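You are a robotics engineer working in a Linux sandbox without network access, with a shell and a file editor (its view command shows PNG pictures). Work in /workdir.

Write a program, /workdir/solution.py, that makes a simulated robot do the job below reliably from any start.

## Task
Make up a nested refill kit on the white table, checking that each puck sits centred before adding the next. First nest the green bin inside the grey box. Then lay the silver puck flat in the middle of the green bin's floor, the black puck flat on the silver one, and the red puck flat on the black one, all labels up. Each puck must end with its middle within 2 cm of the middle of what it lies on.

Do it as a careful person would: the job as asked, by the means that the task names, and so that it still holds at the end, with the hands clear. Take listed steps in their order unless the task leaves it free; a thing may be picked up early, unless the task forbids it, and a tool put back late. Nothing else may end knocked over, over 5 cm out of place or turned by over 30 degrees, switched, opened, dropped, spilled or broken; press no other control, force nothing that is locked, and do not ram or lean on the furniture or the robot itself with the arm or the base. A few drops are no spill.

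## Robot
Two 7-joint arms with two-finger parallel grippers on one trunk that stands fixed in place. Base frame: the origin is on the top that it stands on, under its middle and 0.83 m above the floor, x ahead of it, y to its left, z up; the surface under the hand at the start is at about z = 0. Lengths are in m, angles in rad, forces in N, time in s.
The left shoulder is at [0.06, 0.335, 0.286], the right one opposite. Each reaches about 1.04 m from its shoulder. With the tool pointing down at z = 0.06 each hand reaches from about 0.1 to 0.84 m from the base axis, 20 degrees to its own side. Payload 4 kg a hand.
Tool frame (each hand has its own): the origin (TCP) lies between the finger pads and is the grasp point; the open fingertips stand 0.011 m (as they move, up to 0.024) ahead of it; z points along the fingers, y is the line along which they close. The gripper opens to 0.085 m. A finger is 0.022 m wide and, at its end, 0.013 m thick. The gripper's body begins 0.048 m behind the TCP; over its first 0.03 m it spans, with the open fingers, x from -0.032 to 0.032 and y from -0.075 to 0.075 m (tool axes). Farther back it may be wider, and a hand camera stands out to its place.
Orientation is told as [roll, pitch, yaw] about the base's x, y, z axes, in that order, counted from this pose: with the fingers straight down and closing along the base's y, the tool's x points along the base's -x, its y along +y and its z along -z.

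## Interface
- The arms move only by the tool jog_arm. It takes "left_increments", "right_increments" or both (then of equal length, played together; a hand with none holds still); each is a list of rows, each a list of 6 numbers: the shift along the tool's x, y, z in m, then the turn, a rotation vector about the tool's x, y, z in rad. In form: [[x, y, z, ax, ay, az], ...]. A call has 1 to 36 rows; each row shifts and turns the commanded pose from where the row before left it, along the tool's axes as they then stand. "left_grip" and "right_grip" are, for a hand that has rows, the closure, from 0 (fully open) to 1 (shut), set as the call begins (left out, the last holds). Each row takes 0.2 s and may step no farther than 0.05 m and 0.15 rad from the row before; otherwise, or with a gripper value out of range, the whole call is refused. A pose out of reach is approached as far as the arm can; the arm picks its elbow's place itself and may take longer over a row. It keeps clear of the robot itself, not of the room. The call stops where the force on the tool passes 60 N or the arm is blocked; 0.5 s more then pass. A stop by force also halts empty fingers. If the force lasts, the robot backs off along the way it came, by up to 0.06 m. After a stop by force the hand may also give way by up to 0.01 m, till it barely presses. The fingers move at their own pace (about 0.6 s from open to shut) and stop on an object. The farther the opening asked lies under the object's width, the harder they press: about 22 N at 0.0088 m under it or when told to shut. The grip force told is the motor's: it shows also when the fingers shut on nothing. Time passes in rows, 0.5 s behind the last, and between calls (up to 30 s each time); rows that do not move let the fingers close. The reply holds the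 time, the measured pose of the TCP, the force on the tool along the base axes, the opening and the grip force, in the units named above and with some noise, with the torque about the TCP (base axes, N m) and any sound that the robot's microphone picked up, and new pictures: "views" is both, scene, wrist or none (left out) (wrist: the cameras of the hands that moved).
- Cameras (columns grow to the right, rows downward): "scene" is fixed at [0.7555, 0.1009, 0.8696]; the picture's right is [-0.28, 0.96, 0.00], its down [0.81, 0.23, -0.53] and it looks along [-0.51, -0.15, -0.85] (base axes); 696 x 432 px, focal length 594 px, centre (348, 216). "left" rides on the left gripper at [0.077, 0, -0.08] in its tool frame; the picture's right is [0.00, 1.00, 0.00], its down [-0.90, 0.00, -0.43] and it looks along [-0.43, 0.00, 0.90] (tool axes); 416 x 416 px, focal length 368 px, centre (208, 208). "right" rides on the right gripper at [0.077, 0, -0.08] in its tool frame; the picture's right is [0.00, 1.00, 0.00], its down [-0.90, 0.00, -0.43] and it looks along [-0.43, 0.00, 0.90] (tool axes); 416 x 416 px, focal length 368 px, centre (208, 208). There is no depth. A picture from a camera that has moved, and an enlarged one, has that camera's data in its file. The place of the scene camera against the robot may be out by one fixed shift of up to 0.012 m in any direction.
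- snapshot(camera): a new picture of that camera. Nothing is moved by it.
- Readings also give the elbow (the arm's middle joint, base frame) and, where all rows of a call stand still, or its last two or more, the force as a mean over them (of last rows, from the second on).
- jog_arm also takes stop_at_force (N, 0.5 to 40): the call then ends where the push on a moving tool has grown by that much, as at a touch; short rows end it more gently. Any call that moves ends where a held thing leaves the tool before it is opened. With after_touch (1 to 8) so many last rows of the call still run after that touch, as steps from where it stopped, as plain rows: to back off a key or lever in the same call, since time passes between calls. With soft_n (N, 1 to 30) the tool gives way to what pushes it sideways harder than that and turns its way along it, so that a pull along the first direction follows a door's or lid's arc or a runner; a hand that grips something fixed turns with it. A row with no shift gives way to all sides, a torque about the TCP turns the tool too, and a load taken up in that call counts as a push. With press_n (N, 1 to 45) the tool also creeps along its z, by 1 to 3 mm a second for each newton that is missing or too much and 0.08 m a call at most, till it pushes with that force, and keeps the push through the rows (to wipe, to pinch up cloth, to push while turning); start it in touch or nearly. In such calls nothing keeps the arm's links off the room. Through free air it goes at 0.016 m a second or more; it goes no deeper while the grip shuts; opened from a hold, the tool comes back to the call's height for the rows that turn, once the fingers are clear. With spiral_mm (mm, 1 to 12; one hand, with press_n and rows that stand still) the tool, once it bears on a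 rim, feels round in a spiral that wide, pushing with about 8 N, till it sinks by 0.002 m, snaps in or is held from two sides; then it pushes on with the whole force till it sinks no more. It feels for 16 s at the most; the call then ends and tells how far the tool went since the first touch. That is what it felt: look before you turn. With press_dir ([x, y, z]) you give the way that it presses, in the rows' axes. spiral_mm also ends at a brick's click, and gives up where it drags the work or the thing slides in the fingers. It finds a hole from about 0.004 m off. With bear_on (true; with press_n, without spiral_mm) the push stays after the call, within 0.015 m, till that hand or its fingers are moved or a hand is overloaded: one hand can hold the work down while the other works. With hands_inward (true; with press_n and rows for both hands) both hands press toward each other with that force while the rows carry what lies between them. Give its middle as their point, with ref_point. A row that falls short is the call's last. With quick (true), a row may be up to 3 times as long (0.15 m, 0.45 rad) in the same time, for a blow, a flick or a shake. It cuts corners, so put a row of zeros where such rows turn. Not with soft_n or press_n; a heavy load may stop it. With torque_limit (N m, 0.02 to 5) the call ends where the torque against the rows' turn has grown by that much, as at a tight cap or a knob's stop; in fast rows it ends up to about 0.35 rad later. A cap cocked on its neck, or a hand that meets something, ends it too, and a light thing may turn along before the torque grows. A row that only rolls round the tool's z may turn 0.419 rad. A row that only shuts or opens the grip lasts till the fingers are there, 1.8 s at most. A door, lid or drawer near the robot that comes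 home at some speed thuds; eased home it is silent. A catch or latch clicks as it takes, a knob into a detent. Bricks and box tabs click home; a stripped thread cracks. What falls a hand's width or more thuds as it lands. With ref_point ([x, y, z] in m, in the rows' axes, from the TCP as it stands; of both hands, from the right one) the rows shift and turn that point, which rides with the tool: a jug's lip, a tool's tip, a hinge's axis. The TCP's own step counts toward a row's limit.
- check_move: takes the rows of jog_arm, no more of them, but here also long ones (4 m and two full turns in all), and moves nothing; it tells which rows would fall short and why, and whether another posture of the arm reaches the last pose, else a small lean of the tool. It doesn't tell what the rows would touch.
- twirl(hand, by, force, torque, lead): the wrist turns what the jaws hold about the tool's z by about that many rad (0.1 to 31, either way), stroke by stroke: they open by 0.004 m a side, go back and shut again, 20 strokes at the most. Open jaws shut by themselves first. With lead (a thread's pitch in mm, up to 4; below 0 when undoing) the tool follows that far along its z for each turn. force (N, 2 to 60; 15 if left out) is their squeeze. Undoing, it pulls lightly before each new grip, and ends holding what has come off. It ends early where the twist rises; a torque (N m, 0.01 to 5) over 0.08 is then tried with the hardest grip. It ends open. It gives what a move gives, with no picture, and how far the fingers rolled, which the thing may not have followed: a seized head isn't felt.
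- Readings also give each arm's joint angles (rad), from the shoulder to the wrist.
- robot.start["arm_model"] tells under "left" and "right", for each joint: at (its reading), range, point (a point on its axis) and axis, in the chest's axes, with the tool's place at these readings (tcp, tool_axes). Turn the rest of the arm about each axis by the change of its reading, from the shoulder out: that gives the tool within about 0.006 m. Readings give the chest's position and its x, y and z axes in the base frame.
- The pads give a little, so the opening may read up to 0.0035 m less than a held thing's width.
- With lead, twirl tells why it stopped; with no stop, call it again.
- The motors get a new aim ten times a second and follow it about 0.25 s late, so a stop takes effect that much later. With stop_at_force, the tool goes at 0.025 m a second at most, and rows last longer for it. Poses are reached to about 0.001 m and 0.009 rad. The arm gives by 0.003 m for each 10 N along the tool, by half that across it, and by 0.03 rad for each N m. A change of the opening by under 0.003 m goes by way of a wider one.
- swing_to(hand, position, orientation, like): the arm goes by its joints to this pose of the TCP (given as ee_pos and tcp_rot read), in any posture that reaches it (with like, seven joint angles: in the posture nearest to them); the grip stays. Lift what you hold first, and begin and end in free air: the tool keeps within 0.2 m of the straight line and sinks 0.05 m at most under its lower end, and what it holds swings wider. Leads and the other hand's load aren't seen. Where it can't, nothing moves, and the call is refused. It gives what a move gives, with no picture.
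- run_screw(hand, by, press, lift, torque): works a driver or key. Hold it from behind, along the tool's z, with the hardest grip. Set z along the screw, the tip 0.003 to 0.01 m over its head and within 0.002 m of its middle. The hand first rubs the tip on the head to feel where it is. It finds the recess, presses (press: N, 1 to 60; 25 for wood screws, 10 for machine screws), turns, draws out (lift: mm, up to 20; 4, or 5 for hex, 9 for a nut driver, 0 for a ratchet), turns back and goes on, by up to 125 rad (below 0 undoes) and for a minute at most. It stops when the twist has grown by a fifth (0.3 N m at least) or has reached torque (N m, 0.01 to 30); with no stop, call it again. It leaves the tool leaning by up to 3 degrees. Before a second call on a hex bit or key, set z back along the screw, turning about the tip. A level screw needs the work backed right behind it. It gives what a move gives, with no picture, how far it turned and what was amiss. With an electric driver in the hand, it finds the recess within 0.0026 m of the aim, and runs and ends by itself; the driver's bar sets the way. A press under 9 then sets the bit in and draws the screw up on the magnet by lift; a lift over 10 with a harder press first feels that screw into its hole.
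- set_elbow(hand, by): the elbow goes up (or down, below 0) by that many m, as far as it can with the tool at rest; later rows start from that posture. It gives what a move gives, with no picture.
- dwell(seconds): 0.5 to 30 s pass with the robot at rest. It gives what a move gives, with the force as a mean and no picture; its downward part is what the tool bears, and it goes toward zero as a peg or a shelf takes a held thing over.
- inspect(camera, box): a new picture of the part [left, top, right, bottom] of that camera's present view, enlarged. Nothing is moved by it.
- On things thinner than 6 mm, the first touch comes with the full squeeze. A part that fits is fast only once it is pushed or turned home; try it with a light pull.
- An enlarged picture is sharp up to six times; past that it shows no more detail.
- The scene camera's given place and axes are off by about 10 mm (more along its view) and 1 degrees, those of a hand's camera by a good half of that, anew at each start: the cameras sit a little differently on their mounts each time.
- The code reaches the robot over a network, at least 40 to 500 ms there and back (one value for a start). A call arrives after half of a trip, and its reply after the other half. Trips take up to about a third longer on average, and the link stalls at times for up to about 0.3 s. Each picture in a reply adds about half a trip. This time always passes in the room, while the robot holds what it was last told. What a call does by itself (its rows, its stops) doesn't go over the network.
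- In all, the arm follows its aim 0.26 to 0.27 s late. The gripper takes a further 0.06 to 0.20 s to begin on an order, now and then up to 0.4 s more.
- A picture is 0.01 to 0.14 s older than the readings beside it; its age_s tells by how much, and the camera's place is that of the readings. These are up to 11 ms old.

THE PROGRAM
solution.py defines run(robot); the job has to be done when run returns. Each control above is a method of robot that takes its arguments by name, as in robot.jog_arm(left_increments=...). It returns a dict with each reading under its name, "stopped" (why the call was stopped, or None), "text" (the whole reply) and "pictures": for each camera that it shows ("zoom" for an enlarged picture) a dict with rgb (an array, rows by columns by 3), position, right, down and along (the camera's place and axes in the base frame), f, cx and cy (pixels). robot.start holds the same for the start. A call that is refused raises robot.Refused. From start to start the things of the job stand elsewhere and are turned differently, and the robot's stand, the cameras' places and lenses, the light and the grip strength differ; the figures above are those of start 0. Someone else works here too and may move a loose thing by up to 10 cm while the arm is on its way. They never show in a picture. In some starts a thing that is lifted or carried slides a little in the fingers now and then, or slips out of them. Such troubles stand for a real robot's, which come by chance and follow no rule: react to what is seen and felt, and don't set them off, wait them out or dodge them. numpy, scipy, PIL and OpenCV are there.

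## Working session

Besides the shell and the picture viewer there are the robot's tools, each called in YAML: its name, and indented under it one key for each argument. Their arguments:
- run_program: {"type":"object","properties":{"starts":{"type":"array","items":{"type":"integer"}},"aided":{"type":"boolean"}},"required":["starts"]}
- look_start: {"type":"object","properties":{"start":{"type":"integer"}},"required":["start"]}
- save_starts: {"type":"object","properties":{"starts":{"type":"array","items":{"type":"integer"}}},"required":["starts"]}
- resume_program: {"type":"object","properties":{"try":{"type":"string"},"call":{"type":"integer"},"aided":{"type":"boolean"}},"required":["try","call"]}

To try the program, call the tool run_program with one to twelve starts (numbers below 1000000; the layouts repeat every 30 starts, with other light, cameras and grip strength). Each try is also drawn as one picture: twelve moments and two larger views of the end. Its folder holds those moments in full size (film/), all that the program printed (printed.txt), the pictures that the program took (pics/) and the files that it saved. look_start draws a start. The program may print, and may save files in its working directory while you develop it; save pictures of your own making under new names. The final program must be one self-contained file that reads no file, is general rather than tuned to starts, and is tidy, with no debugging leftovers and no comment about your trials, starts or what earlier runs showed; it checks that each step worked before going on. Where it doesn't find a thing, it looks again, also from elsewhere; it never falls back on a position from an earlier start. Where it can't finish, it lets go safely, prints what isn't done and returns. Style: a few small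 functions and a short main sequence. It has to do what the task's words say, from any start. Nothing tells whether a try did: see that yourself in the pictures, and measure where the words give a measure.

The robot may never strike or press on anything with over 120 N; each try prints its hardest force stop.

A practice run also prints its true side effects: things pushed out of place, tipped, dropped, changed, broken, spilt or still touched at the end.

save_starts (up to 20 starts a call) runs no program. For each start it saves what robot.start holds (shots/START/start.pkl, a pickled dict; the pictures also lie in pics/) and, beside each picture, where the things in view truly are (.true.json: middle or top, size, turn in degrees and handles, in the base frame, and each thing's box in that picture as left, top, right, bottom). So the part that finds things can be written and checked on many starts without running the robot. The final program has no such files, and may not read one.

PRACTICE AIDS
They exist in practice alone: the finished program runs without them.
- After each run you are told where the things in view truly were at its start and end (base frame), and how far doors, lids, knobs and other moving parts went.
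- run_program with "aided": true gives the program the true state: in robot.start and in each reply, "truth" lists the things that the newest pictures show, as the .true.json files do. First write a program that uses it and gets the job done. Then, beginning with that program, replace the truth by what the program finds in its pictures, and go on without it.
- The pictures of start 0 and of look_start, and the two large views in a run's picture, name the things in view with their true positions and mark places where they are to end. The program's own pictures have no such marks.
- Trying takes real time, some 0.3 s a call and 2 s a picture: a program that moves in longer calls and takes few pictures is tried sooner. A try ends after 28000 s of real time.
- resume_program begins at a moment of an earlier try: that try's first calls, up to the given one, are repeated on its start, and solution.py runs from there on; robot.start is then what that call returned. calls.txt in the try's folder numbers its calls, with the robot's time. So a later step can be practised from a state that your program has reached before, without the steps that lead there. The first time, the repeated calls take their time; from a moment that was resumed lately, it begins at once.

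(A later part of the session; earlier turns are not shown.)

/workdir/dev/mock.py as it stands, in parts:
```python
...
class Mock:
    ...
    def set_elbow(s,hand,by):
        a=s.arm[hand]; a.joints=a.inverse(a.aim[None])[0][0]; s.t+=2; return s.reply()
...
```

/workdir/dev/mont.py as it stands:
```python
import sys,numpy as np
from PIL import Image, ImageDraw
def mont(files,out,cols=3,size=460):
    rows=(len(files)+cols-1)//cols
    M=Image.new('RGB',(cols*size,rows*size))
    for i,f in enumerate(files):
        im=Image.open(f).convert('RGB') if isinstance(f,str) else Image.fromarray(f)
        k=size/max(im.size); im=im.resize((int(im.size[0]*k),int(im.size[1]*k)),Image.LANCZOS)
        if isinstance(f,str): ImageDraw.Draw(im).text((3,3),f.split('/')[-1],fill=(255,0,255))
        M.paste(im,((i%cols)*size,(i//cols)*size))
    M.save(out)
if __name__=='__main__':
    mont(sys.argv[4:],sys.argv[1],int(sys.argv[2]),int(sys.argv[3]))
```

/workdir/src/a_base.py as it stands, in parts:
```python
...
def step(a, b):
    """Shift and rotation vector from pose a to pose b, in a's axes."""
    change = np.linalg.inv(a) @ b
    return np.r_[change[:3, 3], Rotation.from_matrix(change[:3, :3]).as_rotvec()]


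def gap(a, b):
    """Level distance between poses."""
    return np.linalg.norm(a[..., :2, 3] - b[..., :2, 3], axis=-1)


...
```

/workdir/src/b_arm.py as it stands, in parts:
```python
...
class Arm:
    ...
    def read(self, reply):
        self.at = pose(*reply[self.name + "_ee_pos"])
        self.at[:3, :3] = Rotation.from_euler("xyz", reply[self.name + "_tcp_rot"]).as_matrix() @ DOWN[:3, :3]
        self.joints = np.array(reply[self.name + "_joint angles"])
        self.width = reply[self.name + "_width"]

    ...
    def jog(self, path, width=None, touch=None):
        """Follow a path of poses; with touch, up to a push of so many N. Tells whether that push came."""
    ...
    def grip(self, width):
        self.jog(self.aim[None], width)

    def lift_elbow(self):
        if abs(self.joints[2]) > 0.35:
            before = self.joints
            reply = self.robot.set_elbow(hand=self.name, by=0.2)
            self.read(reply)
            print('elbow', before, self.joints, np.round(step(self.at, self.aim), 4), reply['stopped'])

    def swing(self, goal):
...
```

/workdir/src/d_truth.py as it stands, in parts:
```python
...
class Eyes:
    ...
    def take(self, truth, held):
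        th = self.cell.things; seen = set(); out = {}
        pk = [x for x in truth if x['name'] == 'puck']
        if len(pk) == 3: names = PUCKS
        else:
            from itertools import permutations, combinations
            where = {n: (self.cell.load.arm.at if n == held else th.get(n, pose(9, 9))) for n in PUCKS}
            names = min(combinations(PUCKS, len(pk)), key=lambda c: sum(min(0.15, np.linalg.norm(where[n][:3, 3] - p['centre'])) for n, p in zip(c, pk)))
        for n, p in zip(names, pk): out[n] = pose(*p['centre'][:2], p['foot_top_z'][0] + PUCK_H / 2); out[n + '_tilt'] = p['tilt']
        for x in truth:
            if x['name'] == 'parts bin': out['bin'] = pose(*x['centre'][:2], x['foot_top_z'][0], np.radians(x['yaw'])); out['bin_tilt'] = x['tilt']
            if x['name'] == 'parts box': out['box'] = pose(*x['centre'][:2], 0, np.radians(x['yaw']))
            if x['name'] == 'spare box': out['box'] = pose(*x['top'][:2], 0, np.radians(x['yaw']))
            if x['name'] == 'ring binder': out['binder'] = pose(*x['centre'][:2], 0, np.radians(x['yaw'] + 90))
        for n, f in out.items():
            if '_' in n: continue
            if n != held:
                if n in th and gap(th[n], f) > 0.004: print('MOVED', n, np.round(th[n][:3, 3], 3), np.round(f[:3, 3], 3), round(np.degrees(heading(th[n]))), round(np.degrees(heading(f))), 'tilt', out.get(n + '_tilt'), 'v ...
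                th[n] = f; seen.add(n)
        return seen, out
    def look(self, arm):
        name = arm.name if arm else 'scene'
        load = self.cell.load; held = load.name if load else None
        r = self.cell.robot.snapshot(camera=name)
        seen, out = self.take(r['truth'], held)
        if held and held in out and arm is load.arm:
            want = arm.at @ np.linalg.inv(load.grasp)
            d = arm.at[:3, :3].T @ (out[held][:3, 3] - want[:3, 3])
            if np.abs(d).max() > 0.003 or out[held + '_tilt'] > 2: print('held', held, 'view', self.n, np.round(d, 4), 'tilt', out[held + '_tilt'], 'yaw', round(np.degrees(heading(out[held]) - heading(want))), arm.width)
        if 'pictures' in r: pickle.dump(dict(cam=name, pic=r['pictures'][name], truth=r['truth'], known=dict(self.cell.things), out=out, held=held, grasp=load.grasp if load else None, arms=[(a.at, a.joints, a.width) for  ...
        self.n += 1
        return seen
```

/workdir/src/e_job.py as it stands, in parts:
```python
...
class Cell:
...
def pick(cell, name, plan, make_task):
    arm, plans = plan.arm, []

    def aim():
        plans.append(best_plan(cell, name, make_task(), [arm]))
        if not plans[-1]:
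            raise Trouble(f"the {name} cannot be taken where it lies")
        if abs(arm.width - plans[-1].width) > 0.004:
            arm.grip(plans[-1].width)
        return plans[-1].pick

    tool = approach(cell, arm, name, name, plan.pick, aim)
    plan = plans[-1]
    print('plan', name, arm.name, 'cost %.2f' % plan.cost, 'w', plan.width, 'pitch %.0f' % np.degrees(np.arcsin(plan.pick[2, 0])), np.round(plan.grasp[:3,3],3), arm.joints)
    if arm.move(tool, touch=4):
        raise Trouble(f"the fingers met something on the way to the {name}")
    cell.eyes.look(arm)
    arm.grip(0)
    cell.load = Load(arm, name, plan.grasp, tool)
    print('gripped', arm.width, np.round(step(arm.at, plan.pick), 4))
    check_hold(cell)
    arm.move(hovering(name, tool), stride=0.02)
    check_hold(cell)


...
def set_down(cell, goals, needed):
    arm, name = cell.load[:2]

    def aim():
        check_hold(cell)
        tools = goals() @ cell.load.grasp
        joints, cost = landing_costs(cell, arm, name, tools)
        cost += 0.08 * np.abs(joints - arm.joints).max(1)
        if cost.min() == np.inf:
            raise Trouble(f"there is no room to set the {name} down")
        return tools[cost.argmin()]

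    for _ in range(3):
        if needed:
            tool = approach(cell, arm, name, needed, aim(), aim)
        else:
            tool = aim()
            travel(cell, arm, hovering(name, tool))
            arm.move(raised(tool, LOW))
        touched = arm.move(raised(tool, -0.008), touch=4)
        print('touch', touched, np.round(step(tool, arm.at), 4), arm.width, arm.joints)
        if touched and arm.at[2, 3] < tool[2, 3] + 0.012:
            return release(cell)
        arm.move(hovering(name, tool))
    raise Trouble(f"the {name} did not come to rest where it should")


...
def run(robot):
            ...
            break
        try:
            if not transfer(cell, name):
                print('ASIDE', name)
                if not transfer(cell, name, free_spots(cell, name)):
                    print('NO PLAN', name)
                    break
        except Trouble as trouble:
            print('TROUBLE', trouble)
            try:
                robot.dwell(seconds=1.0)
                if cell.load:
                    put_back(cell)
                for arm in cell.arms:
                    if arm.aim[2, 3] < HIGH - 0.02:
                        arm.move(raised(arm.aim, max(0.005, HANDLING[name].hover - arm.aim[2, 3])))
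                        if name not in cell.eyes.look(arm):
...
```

View /workdir/runs/008_start26/film.png

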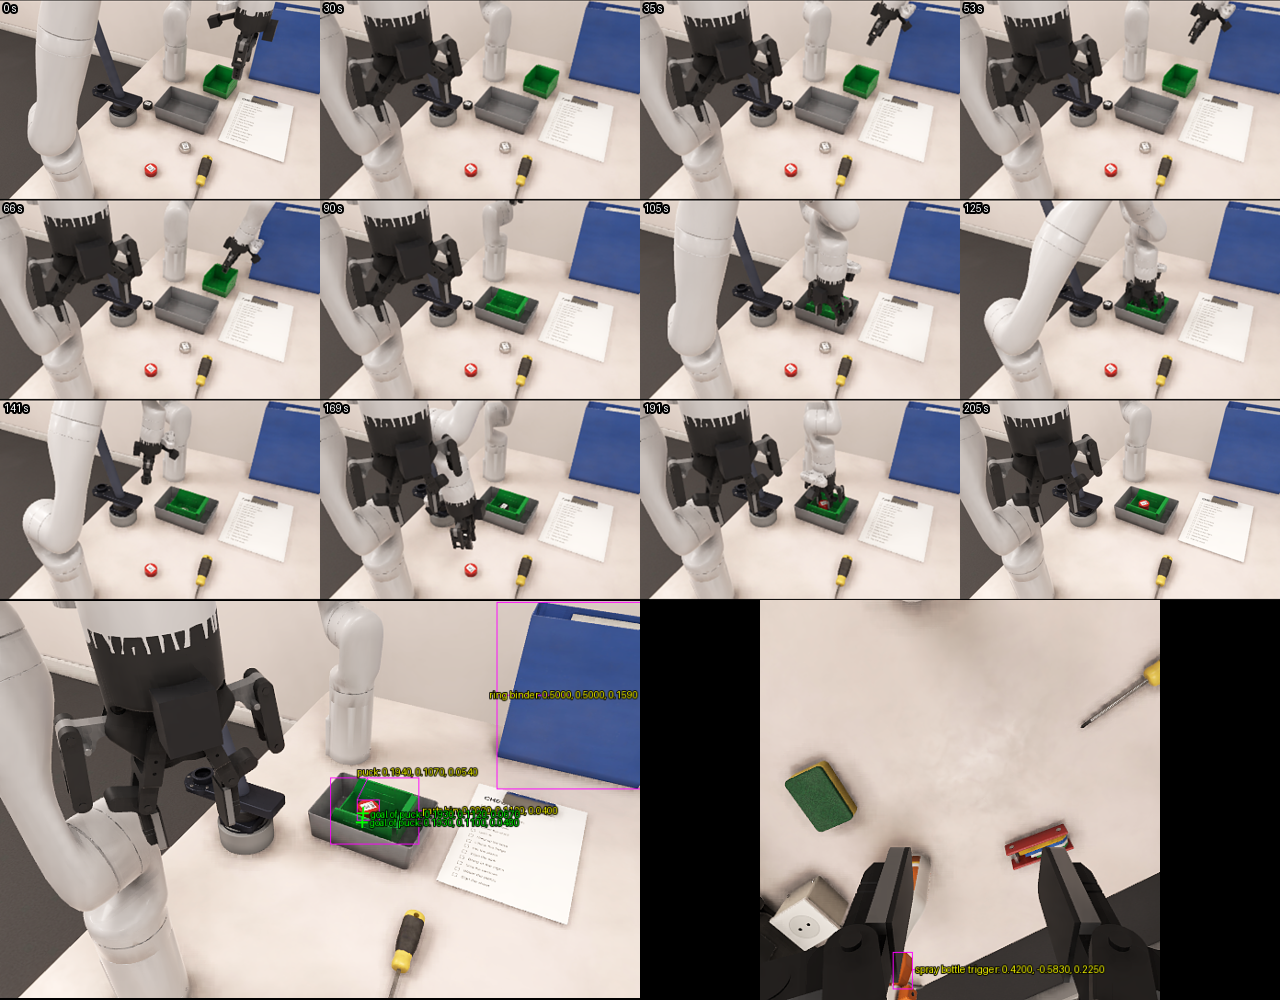

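```bash
cd /workdir; python - <<'E'
p='src/b_arm.py'; s=open(p).read()
s=s.replace('''        self.jog(self.aim[None], width)
''','''        try:
            self.jog(self.aim[None], width)
        except Trouble:  # the news of a slip can cut the first call short
            self.jog(self.aim[None], width)
''').replace("> 0.35:","> 0.5:").replace("""            before = self.joints
            reply = self.robot.set_elbow(hand=self.name, by=0.2)
            self.read(reply)
            print('elbow', before, self.joints, np.round(step(self.at, self.aim), 4), reply['stopped'])
""","""            self.read(self.robot.set_elbow(hand=self.name, by=0.2))
""")
open(p,'w').write(s)
p='src/e_job.py'; s=open(p).read()
s=s.replace("    print('gripped', arm.width, np.round(step(arm.at, plan.pick), 4))\n","")
s=s.replace("        print('touch', touched, np.round(step(tool, arm.at), 4), arm.width, arm.joints)\n","        if not touched or abs(arm.at[2, 3] - tool[2, 3]) > 0.003: print('touch', touched, np.round(step(tool, arm.at)[:3], 4), arm.width)\n")
s=s.replace("np.round(plan.grasp[:3,3],3), arm.joints)","'side' * bool(abs(plan.grasp[1,3]) > 0.03))")
s=s.replace("print('TROUBLE', trouble)","print('TROUBLE', trouble, 'view', cell.eyes.n, [np.round(a.at[:3, 3], 3) for a in cell.arms])")
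open(p,'w').write(s)
p='src/d_truth.py'; s=open(p).read()
s=s.replace("np.abs(d).max() > 0.003 or","np.abs(d).max() > 0.004 or").replace("gap(th[n], f) > 0.004","gap(th[n], f) > 0.006")
open(p,'w').write(s)
E
cd src; cat a_base.py b_arm.py c_clear.py d_truth.py e_job.py > ../solution.py
```

```text
(no output)
```

run_program:
  starts: [32,33,35,37,38,41,42,47,48,54]
  aided: true

```text
start 32: the program ran to its end; ended at 200 s after 117 calls; force stops 0; side effects: none; picture: runs/009_start32/film.png
truly, at the start (base frame, m): parts bin middle [0.302, 0.422, 0.036], turned -178.0 degrees; spare box top [0.224, -0.111, 0.004], turned 80.0 degrees; puck middle [0.443, -0.068, 0.01], turned -18.0 degrees; puck middle [0.153, 0.016, 0.01], turned 72.0 degrees; puck middle [0.302, -0.266, 0.01], turned 125.0 degrees; cross screwdriver middle [0.51, -0.201, 0.015], turned -84.0 degrees; ring binder middle [0.55, 0.5, 0.159], turned -90.0 degrees; parts box middle [0.224, -0.111, 0.03], turned 80.0 degrees; clipboard middle [0.61, 0.149, 0.009], turned 0.0 degrees; hex key set middle [0.55, -0.4, 0.014], turned -100.0 degrees
truly, at the end (base frame, m): parts bin middle [0.222, -0.11, 0.04], turned 170.0 degrees; puck middle [0.232, -0.109, 0.017], turned -63.0 degrees; puck middle [0.233, -0.108, 0.036], turned 74.0 degrees; puck middle [0.232, -0.109, 0.054], turned 128.0 degrees; spray bottle trigger middle [0.47, -0.583, 0.225], turned to -0.0 degrees (shut 0.0, open 20.0)
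truly, parts that move: spray bottle trigger turns from 0 (shut) to 20 (open) degrees: -0 at the start, -0 to -0 on the way, -0 at the end
plan bin left cost 1.31 w 0.04 pitch 16 
MOVED bin [0.302 0.422 0.   ] [0.299 0.492 0.   ] -178 179 tilt 0 view 8 [array([0.242, 0.42 , 0.074]), array([ 0.227, -0.364,  0.43 ])]
TROUBLE the bin is not in the fingers view 9 [array([0.242, 0.42 , 0.074]), array([ 0.227, -0.364,  0.43 ])]
plan bin left cost 0.85 w 0.04 pitch 8 
TROUBLE stopped in row 1 (left hand): the held thing left the tool; the commanded pose is now the measured one view 13 [array([0.238, 0.494, 0.209]), array([ 0.227, -0.364,  0.43 ])]
MOVED bin [0.299 0.492 0.   ] [0.265 0.475 0.   ] 179 -172 tilt 0 view 13 [array([0.238, 0.495, 0.214]), array([ 0.227, -0.364,  0.43 ])]
plan bin left cost 1.22 w 0.04 pitch 16 
held bin view 17 [-0.0008  0.0011  0.0066] tilt 3 yaw 0 0.0124
held bin view 18 [-0.0007  0.001   0.0062] tilt 3 yaw 0 0.0124
touch True [ 0.0003  0.0005 -0.0052] 0.0124
held bin view 19 [-0.0008  0.0009  0.0052] tilt 2 yaw 0 0.0124
plan silver left cost 1.97 w 0.066 pitch 0 
plan black left cost 2.77 w 0.066 pitch 8 
plan red left cost 1.57 w 0.066 pitch 16 
END {'bin': (True, 0.0022), 'silver': (True, 0.01), 'black': (True, 0.0014), 'red': (True, 0.0014)}

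start 33: the program ran to its end; ended at 223 s after 110 calls; force stops 0; side effects: none; picture: runs/009_start33/film.png
truly, at the start (base frame, m): parts bin middle [0.38, 0.382, 0.036], turned -6.0 degrees; spare box top [0.268, 0.126, 0.004], turned -72.0 degrees; puck middle [0.261, -0.024, 0.01], turned 15.0 degrees; first green parts bin top [0.379, 0.382, 0.003], turned -6.0 degrees; puck middle [0.119, -0.042, 0.01], turned 127.0 degrees; puck middle [0.147, -0.205, 0.01], turned 165.0 degrees; ring binder middle [0.55, 0.5, 0.159], turned -90.0 degrees; parts box middle [0.268, 0.126, 0.03], turned -72.0 degrees; cross screwdriver middle [0.51, -0.076, 0.015], turned -84.0 degrees; clipboard middle [0.61, 0.274, 0.009], turned 0.0 degrees
truly, at the end (base frame, m): parts bin middle [0.266, 0.126, 0.04], turned 18.0 degrees; spare box top [0.268, 0.126, 0.004], turned -72.0 degrees; puck middle [0.255, 0.123, 0.017], turned -2.0 degrees; first green parts bin top [0.265, 0.126, 0.007], turned 18.0 degrees; puck middle [0.256, 0.125, 0.036], turned 32.0 degrees; puck middle [0.255, 0.126, 0.054], turned -44.0 degrees; spray bottle trigger middle [0.47, -0.583, 0.225], turned to -0.0 degrees (shut 0.0, open 20.0)
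truly, parts that move: spray bottle trigger turns from 0 (shut) to 20 (open) degrees: -0 at the start, -0 to -0 on the way, -0 at the end
plan bin left cost 0.58 w 0.04 pitch -8 
TROUBLE stopped in row 7 (left hand): the held thing left the tool; the commanded pose is now the measured one view 9 [array([0.439, 0.374, 0.192]), array([ 0.227, -0.364,  0.43 ])]
plan bin left cost 0.64 w 0.04 pitch -8 
held bin view 13 [ 0.0005 -0.0005  0.0061] tilt 1 yaw 0 0.0122
held bin view 14 [ 0.0006 -0.0004  0.0056] tilt 1 yaw 0 0.0122
touch True [-0.0014  0.0025 -0.0046] 0.0122
held bin view 15 [ 0.001  -0.0006  0.0046] tilt 0 yaw 0 0.0122
plan silver right cost 2.06 w 0.066 pitch 0 
plan black right cost 2.71 w 0.066 pitch -16 
plan red left cost 1.56 w 0.066 pitch -8 
touch True [-0.0014  0.0003 -0.0054] 0.0373
held red view 36 [0.0001 0.0005 0.0056] tilt 0 yaw -102 0.0373
END {'bin': (True, 0.002), 'silver': (True, 0.0114), 'black': (True, 0.0022), 'red': (True, 0.0014)}

start 35: the program ran to its end; ended at 323 s after 169 calls; force stops 0; side effects: none; picture: runs/009_start35/film.png
truly, at the start (base frame, m): parts bin middle [0.232, 0.393, 0.036], turned -74.0 degrees; spare box top [0.223, -0.015, 0.004], turned -84.0 degrees; puck middle [0.378, -0.062, 0.01], turned -171.0 degrees; first green parts bin top [0.231, 0.394, 0.003], turned -74.0 degrees; puck middle [0.074, -0.112, 0.01], turned 45.0 degrees; puck middle [0.204, -0.233, 0.01], turned -2.0 degrees; ring binder middle [0.55, 0.4, 0.159], turned -90.0 degrees; parts box middle [0.223, -0.015, 0.03], turned -84.0 degrees; clipboard middle [0.61, 0.047, 0.009], turned 0.0 degrees; cross screwdriver middle [0.51, -0.303, 0.015], turned -84.0 degrees
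truly, at the end (base frame, m): parts bin middle [0.225, -0.012, 0.04], turned 7.0 degrees; puck middle [0.216, -0.015, 0.036], turned 76.0 degrees; puck middle [0.217, -0.016, 0.054], turned -178.0 degrees
07 w 0.066 pitch 0 
plan black left cost 2.35 w 0.066 pitch -8 
plan red left cost 1.40 w 0.066 pitch 8 
MOVED red [ 0.204 -0.233  0.01 ] [ 0.249 -0.309  0.01 ] 0 0 tilt 0 view 29 [array([ 0.204, -0.234,  0.028]), array([ 0.226, -0.364,  0.43 ])]
TROUBLE the red is not in the fingers view 30 [array([ 0.204, -0.234,  0.028]), array([ 0.226, -0.364,  0.43 ])]
plan red right cost 1.79 w 0.066 pitch -16 
TROUBLE stopped in row 7 (right hand): the held thing left the tool; the commanded pose is now the measured one view 34 [array([0.152, 0.473, 0.43 ]), array([ 0.253, -0.305,  0.151])]
MOVED black [ 0.216 -0.015  0.036] [ 0.325 -0.442  0.01 ] 0 0 tilt 180 view 34 [array([0.152, 0.473, 0.43 ]), array([ 0.253, -0.305,  0.156])]
MOVED black [ 0.325 -0.442  0.01 ] [ 0.216 -0.015  0.036] 0 0 tilt 0 view 35 [array([0.152, 0.473, 0.43 ]), array([ 0.212, -0.254,  0.43 ])]
MOVED red [ 0.249 -0.309  0.01 ] [ 0.325 -0.442  0.01 ] 0 0 tilt 180 view 35 [array([0.152, 0.473, 0.43 ]), array([ 0.212, -0.254,  0.43 ])]
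plan red right cost 1.38 w 0.066 pitch -8 
TROUBLE stopped in row 11 (right hand): the held thing left the tool; the commanded pose is now the measured one view 39 [array([0.152, 0.473, 0.43 ]), array([ 0.36 , -0.214,  0.212])]
MOVED red [ 0.325 -0.442  0.01 ] [ 0.321 -0.34   0.01 ] 0 0 tilt 180 view 39 [array([0.152, 0.473, 0.43 ]), array([ 0.36 , -0.216,  0.217])]
plan red right cost 1.42 w 0.066 pitch -8 
TROUBLE stopped in row 7 (right hand): the held thing left the tool; the commanded pose is now the measured one view 43 [array([0.152, 0.473, 0.43 ]), array([ 0.324, -0.342,  0.148])]
MOVED red [ 0.321 -0.34   0.01 ] [ 0.313 -0.34   0.01 ] 0 0 tilt 180 view 43 [array([0.152, 0.473, 0.43 ]), array([ 0.323, -0.342,  0.153])]
plan red right cost 1.46 w 0.066 pitch -8 
TROUBLE stopped in row 14 (right hand): the held thing left the tool; the commanded pose is now the measured one view 47 [array([0.152, 0.473, 0.43 ]), array([ 0.289, -0.099,  0.211])]
MOVED red [ 0.313 -0.34   0.01 ] [ 0.327 -0.199  0.01 ] 0 0 tilt 180 view 47 [array([0.152, 0.473, 0.43 ]), array([ 0.29 , -0.1  ,  0.216])]
plan red right cost 1.29 w 0.066 pitch -8 
held red view 51 [0.0002 0.0004 0.0038] tilt 180 yaw 77 0.0372
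held red view 52 [-0.      0.0003  0.003 ] tilt 180 yaw 77 0.0372
touch True [-0.0019  0.0002 -0.0033] 0.0372
held red view 53 [0.0006 0.0006 0.0035] tilt 180 yaw 77 0.0372
END {'bin': (True, 0.0036), 'silver': (True, 0.0108), 'black': (True, 0.0014), 'red': (True, 0.0014)}

start 37: the program ran to its end; ended at 218 s after 105 calls; force stops 0; side effects: none; picture: runs/009_start37/film.png
truly, at the start (base frame, m): parts bin middle [0.248, 0.129, 0.036], turned 114.0 degrees; spare box top [0.332, -0.074, 0.004], turned -92.0 degrees; puck middle [0.331, -0.267, 0.01], turned 18.0 degrees; puck middle [0.105, -0.044, 0.01], turned -34.0 degrees; puck middle [0.271, -0.292, 0.01], turned -98.0 degrees; cross screwdriver middle [0.46, -0.273, 0.015], turned -84.0 degrees; clipboard middle [0.56, 0.077, 0.009], turned 0.0 degrees; hex key set middle [0.5, -0.45, 0.014], turned -100.0 degrees; parts box middle [0.332, -0.074, 0.03], turned -92.0 degrees
truly, at the end (base frame, m): parts bin middle [0.335, -0.074, 0.04], turned -2.0 degrees; puck middle [0.325, -0.075, 0.017], turned 61.0 degrees; puck middle [0.324, -0.076, 0.036], turned 55.0 degrees; puck middle [0.323, -0.075, 0.054], turned -53.0 degrees
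truly, parts that move: spray bottle trigger turns from 0 (shut) to 20 (open) degrees: -0 at the start, -0 to -0 on the way, -0 at the end
plan bin right cost 0.48 w 0.04 pitch 0 
plan silver right cost 2.18 w 0.066 pitch -8 
MOVED silver [ 0.331 -0.267  0.01 ] [ 0.385 -0.264  0.01 ] 0 0 tilt 0 view 15 [array([0.152, 0.473, 0.43 ]), array([ 0.333, -0.266,  0.028])]
TROUBLE the silver is not in the fingers view 16 [array([0.152, 0.473, 0.43 ]), array([ 0.333, -0.266,  0.028])]
plan silver right cost 2.07 w 0.066 pitch 0 
touch True [ 0.001  -0.0006 -0.0033] 0.0372
plan black left cost 2.86 w 0.066 pitch 16 
plan red left cost 1.70 w 0.066 pitch 16 
END {'bin': (True, 0.003), 'silver': (True, 0.01), 'black': (True, 0.0014), 'red': (True, 0.0014)}

start 38: the program ran to its end; ended at 182 s after 91 calls; force stops 0; side effects: none; picture: runs/009_start38/film.png
truly, at the start (base frame, m): parts bin middle [0.187, 0.314, 0.036], turned -93.0 degrees; puck middle [0.209, -0.239, 0.01], turned 91.0 degrees; puck middle [0.093, -0.173, 0.01], turned 127.0 degrees; puck middle [0.188, -0.308, 0.01], turned -6.0 degrees; clipboard middle [0.462, 0.2, 0.009], turned 0.0 degrees; hex key set middle [0.55, -0.4, 0.014], turned -100.0 degrees; cross screwdriver middle [0.362, -0.15, 0.015], turned -84.0 degrees; parts box middle [0.218, 0.019, 0.03], turned -23.0 degrees; ring binder middle [0.55, 0.5, 0.159], turned -90.0 degrees; spray bottle middle [0.47, -0.62, 0.135], turned -90.0 degrees
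truly, at the end (base frame, m): parts bin middle [0.215, 0.016, 0.04], turned -113.0 degrees; spare box top [0.218, 0.019, 0.004], turned -23.0 degrees; puck middle [0.217, 0.022, 0.017], turned 134.0 degrees; first green parts bin top [0.215, 0.016, 0.007], turned -113.0 degrees; puck middle [0.216, 0.021, 0.036], turned 127.0 degrees; puck middle [0.215, 0.023, 0.054], turned -71.0 degrees; spray bottle trigger middle [0.47, -0.583, 0.225], turned to -0.0 degrees (shut 0.0, open 20.0)
truly, parts that move: spray bottle trigger turns from 0 (shut) to 20 (open) degrees: -0 at the start, -0 to -0 on the way, -0 at the end
plan bin right cost 0.60 w 0.04 pitch -8 
plan silver left cost 2.51 w 0.066 pitch 8 
held silver view 16 [-0.0021  0.0004  0.0041] tilt 0 yaw -151 0.0374
touch True [ 0.0012  0.0024 -0.0041] 0.0374
plan black left cost 2.55 w 0.066 pitch -8 
plan red left cost 2.23 w 0.066 pitch -24 
END {'bin': (True, 0.0042), 'silver': (True, 0.0063), 'black': (True, 0.0014), 'red': (True, 0.0022)}

start 41: the program ran to its end; ended at 238 s after 143 calls; force stops 0; side effects: none; picture: runs/009_start41/film.png
truly, at the start (base frame, m): parts bin middle [0.282, 0.713, 0.036], turned 3.0 degrees; spare box top [0.229, 0.521, 0.004], turned -72.0 degrees; puck middle [0.49, 0.319, 0.01], turned 70.0 degrees; first green parts bin top [0.281, 0.713, 0.003], turned 3.0 degrees; puck middle [0.027, 0.445, 0.01], turned -125.0 degrees; puck middle [0.043, 0.224, 0.01], turned 153.0 degrees; spray bottle middle [0.47, -0.22, 0.135], turned -90.0 degrees; hex key set middle [0.55, 0.0, 0.014], turned -100.0 degrees; parts box middle [0.229, 0.521, 0.03], turned -72.0 degrees; cross screwdriver middle [0.412, 0.25, 0.015], turned -84.0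 degrees; sponge middle [0.28, -0.23, 0.016]
truly, at the end (base frame, m): parts bin middle [0.232, 0.523, 0.04], turned 18.0 degrees; puck middle [0.222, 0.521, 0.017], turned 96.0 degrees; puck middle [0.222, 0.521, 0.036], turned -122.0 degrees; puck middle [0.222, 0.521, 0.054], turned -25.0 degrees; parts box middle [0.229, 0.521, 0.03], turned -72.0 degrees; spray bottle middle [0.47, -0.22, 0.135], turned -90.0 degrees; sponge middle [0.28, -0.23, 0.016]
truly, parts that move: spray bottle trigger turns from 0 (shut) to 20 (open) degrees: -0 at the start, -0 to -0 on the way, -0 at the end
plan bin left cost 0.50 w 0.04 pitch 0 
held bin view 9 [-0.0003 -0.0008  0.0084] tilt 0 yaw 0 0.0125
held bin view 10 [ 0.0002 -0.0005  0.0126] tilt 0 yaw 0 0.0125
touch True [ 0.      0.0007 -0.0124] 0.0125
held bin view 11 [-0.0002 -0.0003  0.012 ] tilt 0 yaw 0 0.0125
held bin view 12 [-0.     -0.0001  0.0116] tilt 0 yaw 0 0.0125
touch True [-0.0003 -0.0001 -0.0122] 0.0125
held bin view 13 [ 0.0001 -0.0009  0.0118] tilt 0 yaw 0 0.0125
held bin view 14 [0.0004 0.0003 0.0127] tilt 0 yaw 0 0.0125
touch True [ 0.0008 -0.0007 -0.0123] 0.0125
TROUBLE the bin did not come to rest where it should view 15 [array([0.284, 0.54 , 0.21 ]), array([ 0.227, -0.364,  0.43 ])]
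held bin view 15 [-0.0002 -0.0002  0.0124] tilt 0 yaw 0 0.0125
plan bin left cost 0.50 w 0.04 pitch 0 
held bin view 20 [ 0.0011 -0.0004  0.0044] tilt 0 yaw 0 0.0125
touch True [-0.0012  0.     -0.0051] 0.0125
held bin view 22 [0.0007 0.     0.0048] tilt 0 yaw 0 0.0125
plan silver left cost 2.47 w 0.066 pitch 8 
TROUBLE stopped in row 7 (left hand): the held thing left the tool; the commanded pose is now the measured one view 27 [array([0.49 , 0.321, 0.128]), array([ 0.227, -0.364,  0.43 ])]
MOVED silver [0.49  0.319 0.01 ] [0.474 0.327 0.01 ] 0 0 tilt 0 view 27 [array([0.489, 0.321, 0.15 ]), array([ 0.227, -0.364,  0.43 ])]
plan silver left cost 2.47 w 0.066 pitch 8 
plan black left cost 3.80 w 0.066 pitch -32 
touch True [-0.003  -0.0001 -0.0046] 0.0371
held black view 40 [0.0029 0.0002 0.0046] tilt 0 yaw 66 0.0371
plan red left cost 3.37 w 0.066 pitch -32 
END {'bin': (True, 0.0036), 'silver': (True, 0.0102), 'black': (True, 0.0), 'red': (True, 0.0)}

start 42: the program ran to its end; ended at 188 s after 91 calls; force stops 0; side effects: none; picture: runs/009_start42/film.png
truly, at the start (base frame, m): parts bin middle [0.217, 0.437, 0.036], turned -115.0 degrees; spare box top [0.266, 0.032, 0.004], turned -8.0 degrees; puck middle [0.348, -0.202, 0.01], turned 119.0 degrees; puck middle [0.104, -0.065, 0.01], turned -42.0 degrees; puck middle [0.215, -0.394, 0.01], turned 115.0 degrees; ring binder middle [0.5, 0.4, 0.159], turned -90.0 degrees; cross screwdriver middle [0.46, -0.208, 0.015], turned -84.0 degrees; parts box middle [0.266, 0.032, 0.03], turned -8.0 degrees; clipboard middle [0.56, 0.142, 0.009], turned 0.0 degrees
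truly, at the end (base frame, m): parts bin middle [0.266, 0.032, 0.04], turned -98.0 degrees; spare box top [0.266, 0.032, 0.004], turned -9.0 degrees; puck middle [0.268, 0.041, 0.017], turned 177.0 degrees; first green parts bin top [0.266, 0.033, 0.007], turned -98.0 degrees; puck middle [0.267, 0.04, 0.036], turned -24.0 degrees; puck middle [0.266, 0.042, 0.054], turned 136.0 degrees; spray bottle trigger middle [0.42, -0.683, 0.225], turned to -0.0 degrees (shut 0.0, open 20.0); ring binder middle [0.5, 0.4, 0.159], turned -90.0 degrees
truly, parts that move: spray bottle trigger turns from 0 (shut) to 20 (open) degrees: -0 at the start, -0 to -0 on the way, -0 at the end
plan bin left cost 2.19 w 0.04 pitch 8 side
touch True [ 0.001  -0.0005 -0.0056] 0.0029
held bin view 11 [-0.0013  0.0001  0.0058] tilt 0 yaw 0 0.0029
plan silver left cost 2.05 w 0.066 pitch 0 
plan black left cost 2.62 w 0.066 pitch -8 
touch True [0.0008 0.0008 0.0034] 0.0373
plan red right cost 2.16 w 0.066 pitch -24 
END {'bin': (True, 0.0), 'silver': (True, 0.0092), 'black': (True, 0.0014), 'red': (True, 0.0022)}

start 47: the program ran to its end; ended at 185 s after 101 calls; force stops 0; side effects: none; picture: runs/009_start47/film.png
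truly, at the start (base frame, m): parts bin middle [0.249, 0.352, 0.036], turned -76.0 degrees; spare box top [0.249, -0.103, 0.004], turned 166.0 degrees; puck middle [0.382, -0.011, 0.01], turned -16.0 degrees; puck middle [0.109, -0.038, 0.01], turned 179.0 degrees; puck middle [0.246, -0.367, 0.01], turned 118.0 degrees; cross screwdriver middle [0.46, -0.084, 0.015], turned -84.0 degrees; clipboard middle [0.56, 0.266, 0.009], turned 0.0 degrees; parts box middle [0.249, -0.103, 0.03], turned 166.0 degrees; ring binder middle [0.5, 0.5, 0.159], turned -90.0 degrees; hex key set middle [0.5, -0.4, 0.014], turned -100.0 degrees
truly, at the end (base frame, m): parts bin middle [0.251, -0.098, 0.04], turned 76.0 degrees; spare box top [0.249, -0.103, 0.004], turned 166.0 degrees; puck middle [0.247, -0.106, 0.017], turned -42.0 degrees; first green parts bin top [0.251, -0.099, 0.007], turned 76.0 degrees; puck middle [0.246, -0.106, 0.036], turned 136.0 degrees; puck middle [0.245, -0.104, 0.054], turned 98.0 degrees; spray bottle trigger middle [0.42, -0.583, 0.225], turned to -0.0 degrees (shut 0.0, open 20.0); ring binder middle [0.5, 0.5, 0.159], turned -90.0 degrees
truly, parts that move: spray bottle trigger turns from 0 (shut) to 20 (open) degrees: -0 at the start, -0 to -0 on the way, -0 at the end
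plan bin right cost 0.68 w 0.04 pitch 0 
held bin view 9 [ 0.0007 -0.0011  0.0086] tilt 0 yaw 0 0.0124
held bin view 10 [ 0.0015 -0.0007  0.0087] tilt 0 yaw 0 0.0124
touch True [-0.0003 -0.0003 -0.0079] 0.0124
held bin view 11 [ 0.0009 -0.0009  0.0079] tilt 0 yaw 0 0.0124
plan silver left cost 2.02 w 0.066 pitch 0 
TROUBLE the fingers met something on the way to the silver view 15 [array([ 0.382, -0.012,  0.036]), array([ 0.227, -0.364,  0.43 ])]
MOVED silver [ 0.382 -0.011  0.01 ] [0.407 0.035 0.01 ] 0 0 tilt 0 view 15 [array([ 0.384, -0.013,  0.151]), array([ 0.227, -0.364,  0.43 ])]
plan silver left cost 1.99 w 0.066 pitch 0 
plan black left cost 3.30 w 0.066 pitch 8 
plan red right cost 1.83 w 0.066 pitch -16 
END {'bin': (True, 0.0054), 'silver': (True, 0.0089), 'black': (True, 0.001), 'red': (True, 0.0022)}

start 48: the program ran to its end; ended at 203 s after 105 calls; force stops 0; side effects: none; picture: runs/009_start48/film.png
truly, at the start (base frame, m): parts bin middle [0.28, 0.433, 0.036], turned -35.0 degrees; spare box top [0.322, 0.088, 0.004], turned -76.0 degrees; puck middle [0.4, -0.084, 0.01], turned 27.0 degrees; first green parts bin top [0.279, 0.434, 0.003], turned -35.0 degrees; puck middle [0.107, 0.003, 0.01], turned 125.0 degrees; puck middle [0.358, -0.394, 0.01], turned 60.0 degrees; ring binder middle [0.55, 0.4, 0.159], turned -90.0 degrees; parts box middle [0.322, 0.088, 0.03], turned -76.0 degrees; cross screwdriver middle [0.51, -0.19, 0.015], turned -84.0 degrees; clipboard middle [0.61, 0.16, 0.009], turned 0.0 degrees
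truly, at the end (base frame, m): parts bin middle [0.324, 0.091, 0.04], turned 14.0 degrees; puck middle [0.314, 0.088, 0.036], turned -101.0 degrees; puck middle [0.317, 0.088, 0.054], turned 169.0 degrees
plan bin right cost 1.16 w 0.04 pitch 24 
plan silver right cost 1.98 w 0.066 pitch 0 
MOVED silver [ 0.4   -0.084  0.01 ] [ 0.42 -0.02  0.01] 0 0 tilt 0 view 16 [array([0.152, 0.473, 0.429]), array([ 0.4  , -0.084,  0.023])]
TROUBLE the silver is not in the fingers view 17 [array([0.152, 0.473, 0.429]), array([ 0.4  , -0.084,  0.024])]
plan silver right cost 2.06 w 0.066 pitch 0 
plan black right cost 3.36 w 0.066 pitch -24 
plan red right cost 1.31 w 0.066 pitch -8 
END {'bin': (True, 0.0036), 'silver': (True, 0.0094), 'black': (True, 0.0028), 'red': (True, 0.003)}

start 54: the program ran to its end; ended at 158 s after 89 calls; force stops 0; side effects: none; picture: runs/009_start54/film.png
truly, at the start (base frame, m): parts bin middle [0.185, 0.724, 0.036], turned -29.0 degrees; spare box top [0.2, 0.479, 0.004], turned -88.0 degrees; puck middle [0.43, 0.467, 0.01], turned -97.0 degrees; first green parts bin top [0.184, 0.724, 0.003], turned -29.0 degrees; puck middle [0.182, 0.28, 0.01], turned 74.0 degrees; puck middle [0.279, 0.168, 0.01], turned -52.0 degrees; spray bottle middle [0.47, -0.22, 0.135], turned -90.0 degrees; hex key set middle [0.55, 0.0, 0.014], turned -100.0 degrees; cross screwdriver middle [0.472, 0.25, 0.015], turned -84.0 degrees; parts box middle [0.2, 0.479, 0.03], turned -88.0 degrees; sponge middle [0.28, -0.23, 0.016]
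truly, at the end (base frame, m): parts bin middle [0.205, 0.478, 0.04], turned 3.0 degrees; spare box top [0.2, 0.479, 0.004], turned -88.0 degrees; puck middle [0.196, 0.477, 0.017], turned -81.0 degrees; first green parts bin top [0.204, 0.478, 0.007], turned 3.0 degrees; puck middle [0.194, 0.478, 0.036], turned -163.0 degrees; puck middle [0.194, 0.476, 0.054], turned 47.0 degrees; parts box middle [0.2, 0.479, 0.03], turned -88.0 degrees; sponge middle [0.28, -0.23, 0.016]; spray bottle middle [0.47, -0.22, 0.135], turned -90.0 degrees
truly, parts that move: spray bottle trigger turns from 0 (shut) to 20 (open) degrees: -0 at the start, -0 to -0 on the way, -0 at the end
plan bin left cost 0.69 w 0.04 pitch -8 
held bin view 9 [-0.0003  0.0001  0.0086] tilt 3 yaw 0 0.0128
held bin view 10 [-0.0007 -0.0001  0.0089] tilt 3 yaw 0 0.0128
touch True [-0.001   0.0007 -0.008 ] 0.0128
held bin view 11 [-0.0012  0.      0.0082] tilt 2 yaw 0 0.0128
plan silver left cost 2.90 w 0.066 pitch -16 
touch True [-0.0006  0.0001 -0.0033] 0.0373
plan black left cost 3.62 w 0.066 pitch -24 
plan red left cost 1.92 w 0.066 pitch -16 
END {'bin': (True, 0.0051), 'silver': (True, 0.0091), 'black': (True, 0.0022), 'red': (True, 0.002)}
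```

```bash
cd /workdir; head -8 runs/009_start35/printed.txt | cut -c1-200; cat > dev/show.py <<'E'
import sys,pickle; sys.path.insert(0,'/workdir/dev')
from mont import *
d=sys.argv[1]; ims=[]
for a in sys.argv[4:]:
    dd,n=(a.split(':') if ':' in a else (d,a))
    import glob
    v=pickle.load(open(glob.glob(f'/workdir/runs/*{dd}/v{int(n):03d}.pkl')[-1],'rb')); im=Image.fromarray(v['pic']['rgb']); ImageDraw.Draw(im).text((3,3),f"{dd}:{n} {v['cam']}",fill=(255,0,255)); ims.append(np.array(im))
mont(ims,'/workdir/dev/m.png',int(sys.argv[2]),int(sys.argv[3]))
E
python dev/show.py start35 4 380 0 1 2 3 4 6 7 8 9 10 11 12 13 14 15 16
```

```text
plan bin left cost 1.23 w 0.04 pitch -16 
touch True [-0.0008  0.0008 -0.0064] 0.0126
held bin view 11 [0.0023 0.0004 0.0049] tilt 3 yaw 0 0.0126
plan silver left cost 2.07 w 0.066 pitch 0 
plan black left cost 2.35 w 0.066 pitch -8 
plan red left cost 1.40 w 0.066 pitch 8 
MOVED red [ 0.204 -0.233  0.01 ] [ 0.249 -0.309  0.01 ] 0 0 tilt 0 view 29 [array([ 0.204, -0.234,  0.028]), array([ 0.226, -0.364,  0.43 ])]
TROUBLE the red is not in the fingers view 30 [array([ 0.204, -0.234,  0.028]), array([ 0.226, -0.364,  0.43 ])]
```

View /workdir/dev/m.png

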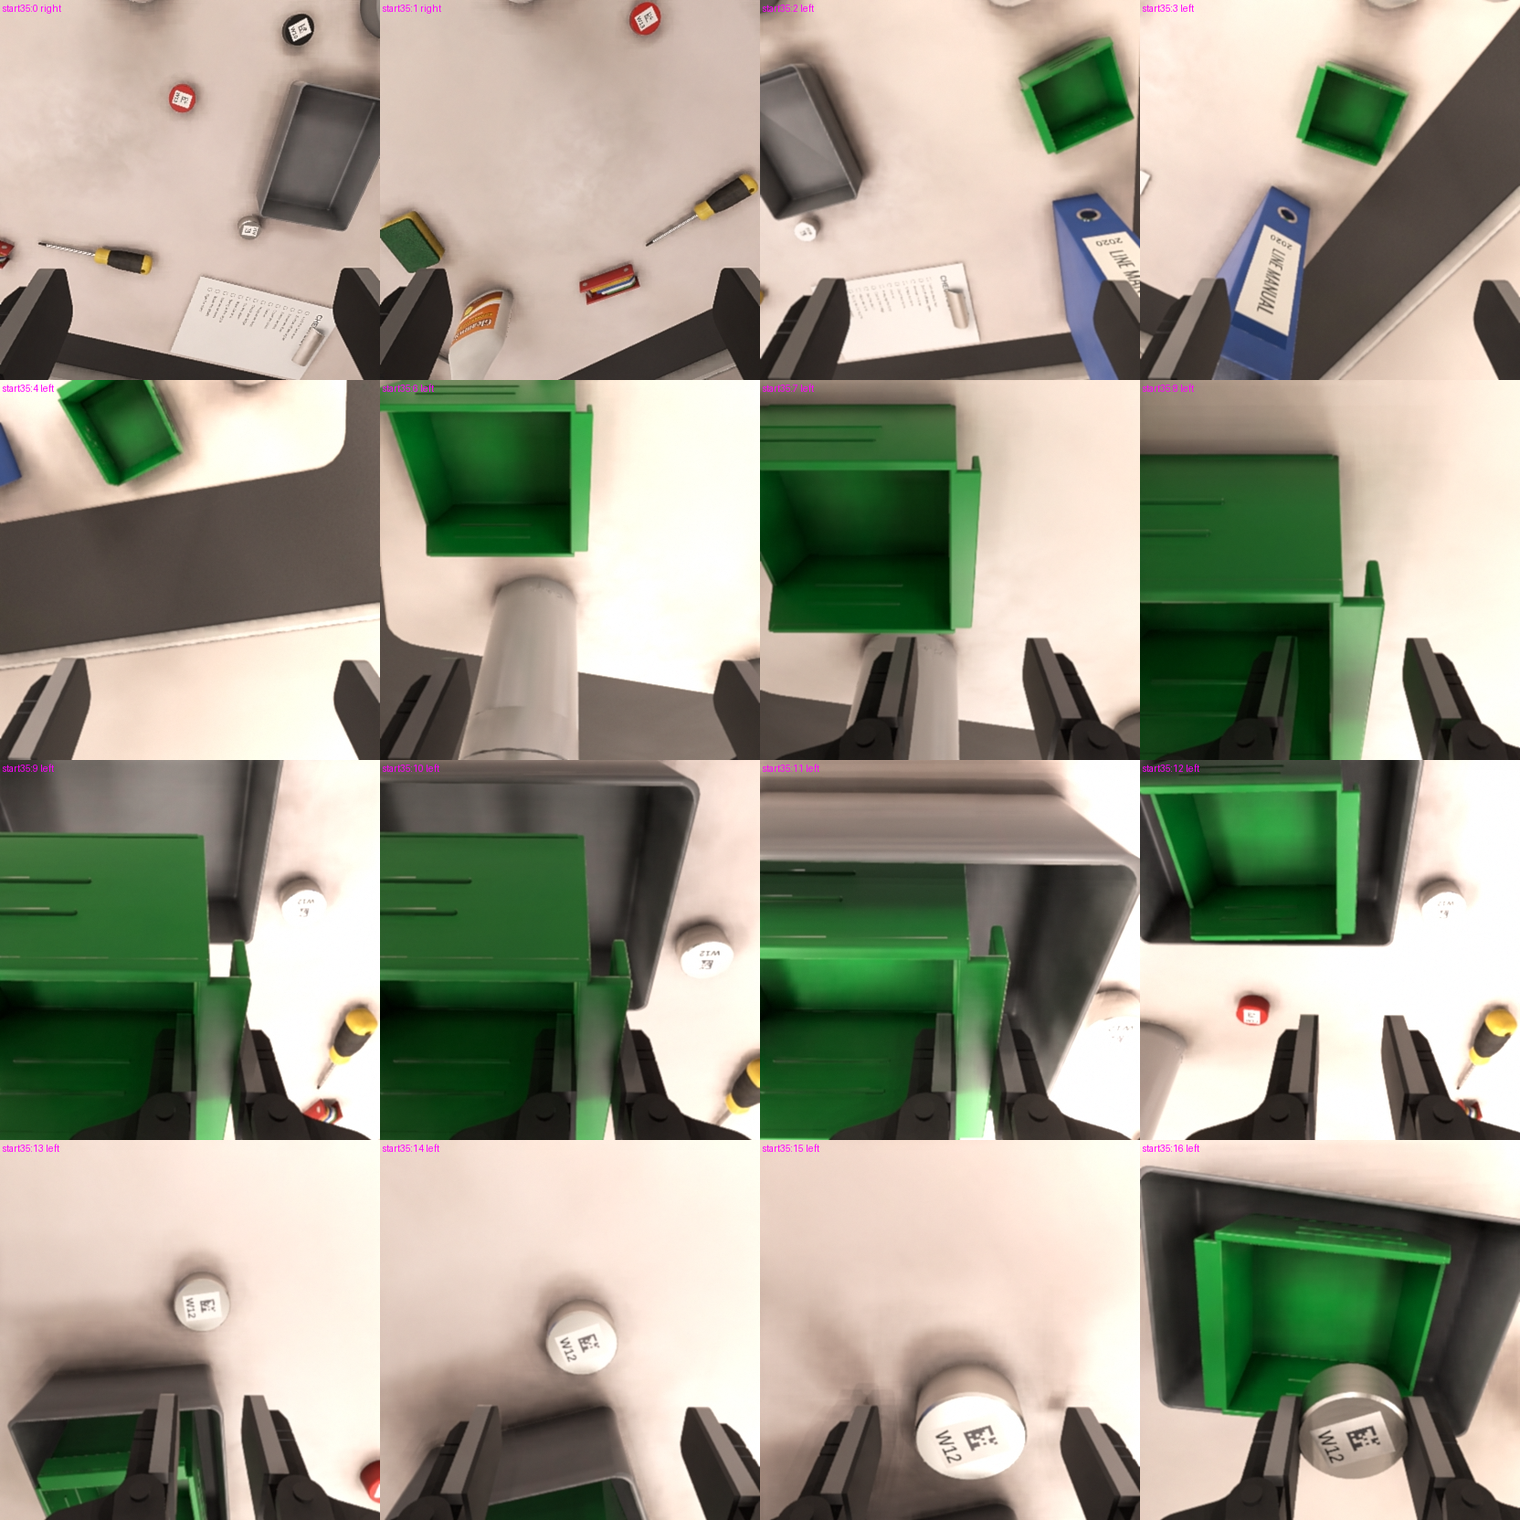

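```bash
cd /workdir; python dev/show.py start35 4 380 17 18 19 20 22 23 24 26 27 29 34 36 37 38 51 54
```

```text
(no output)
```

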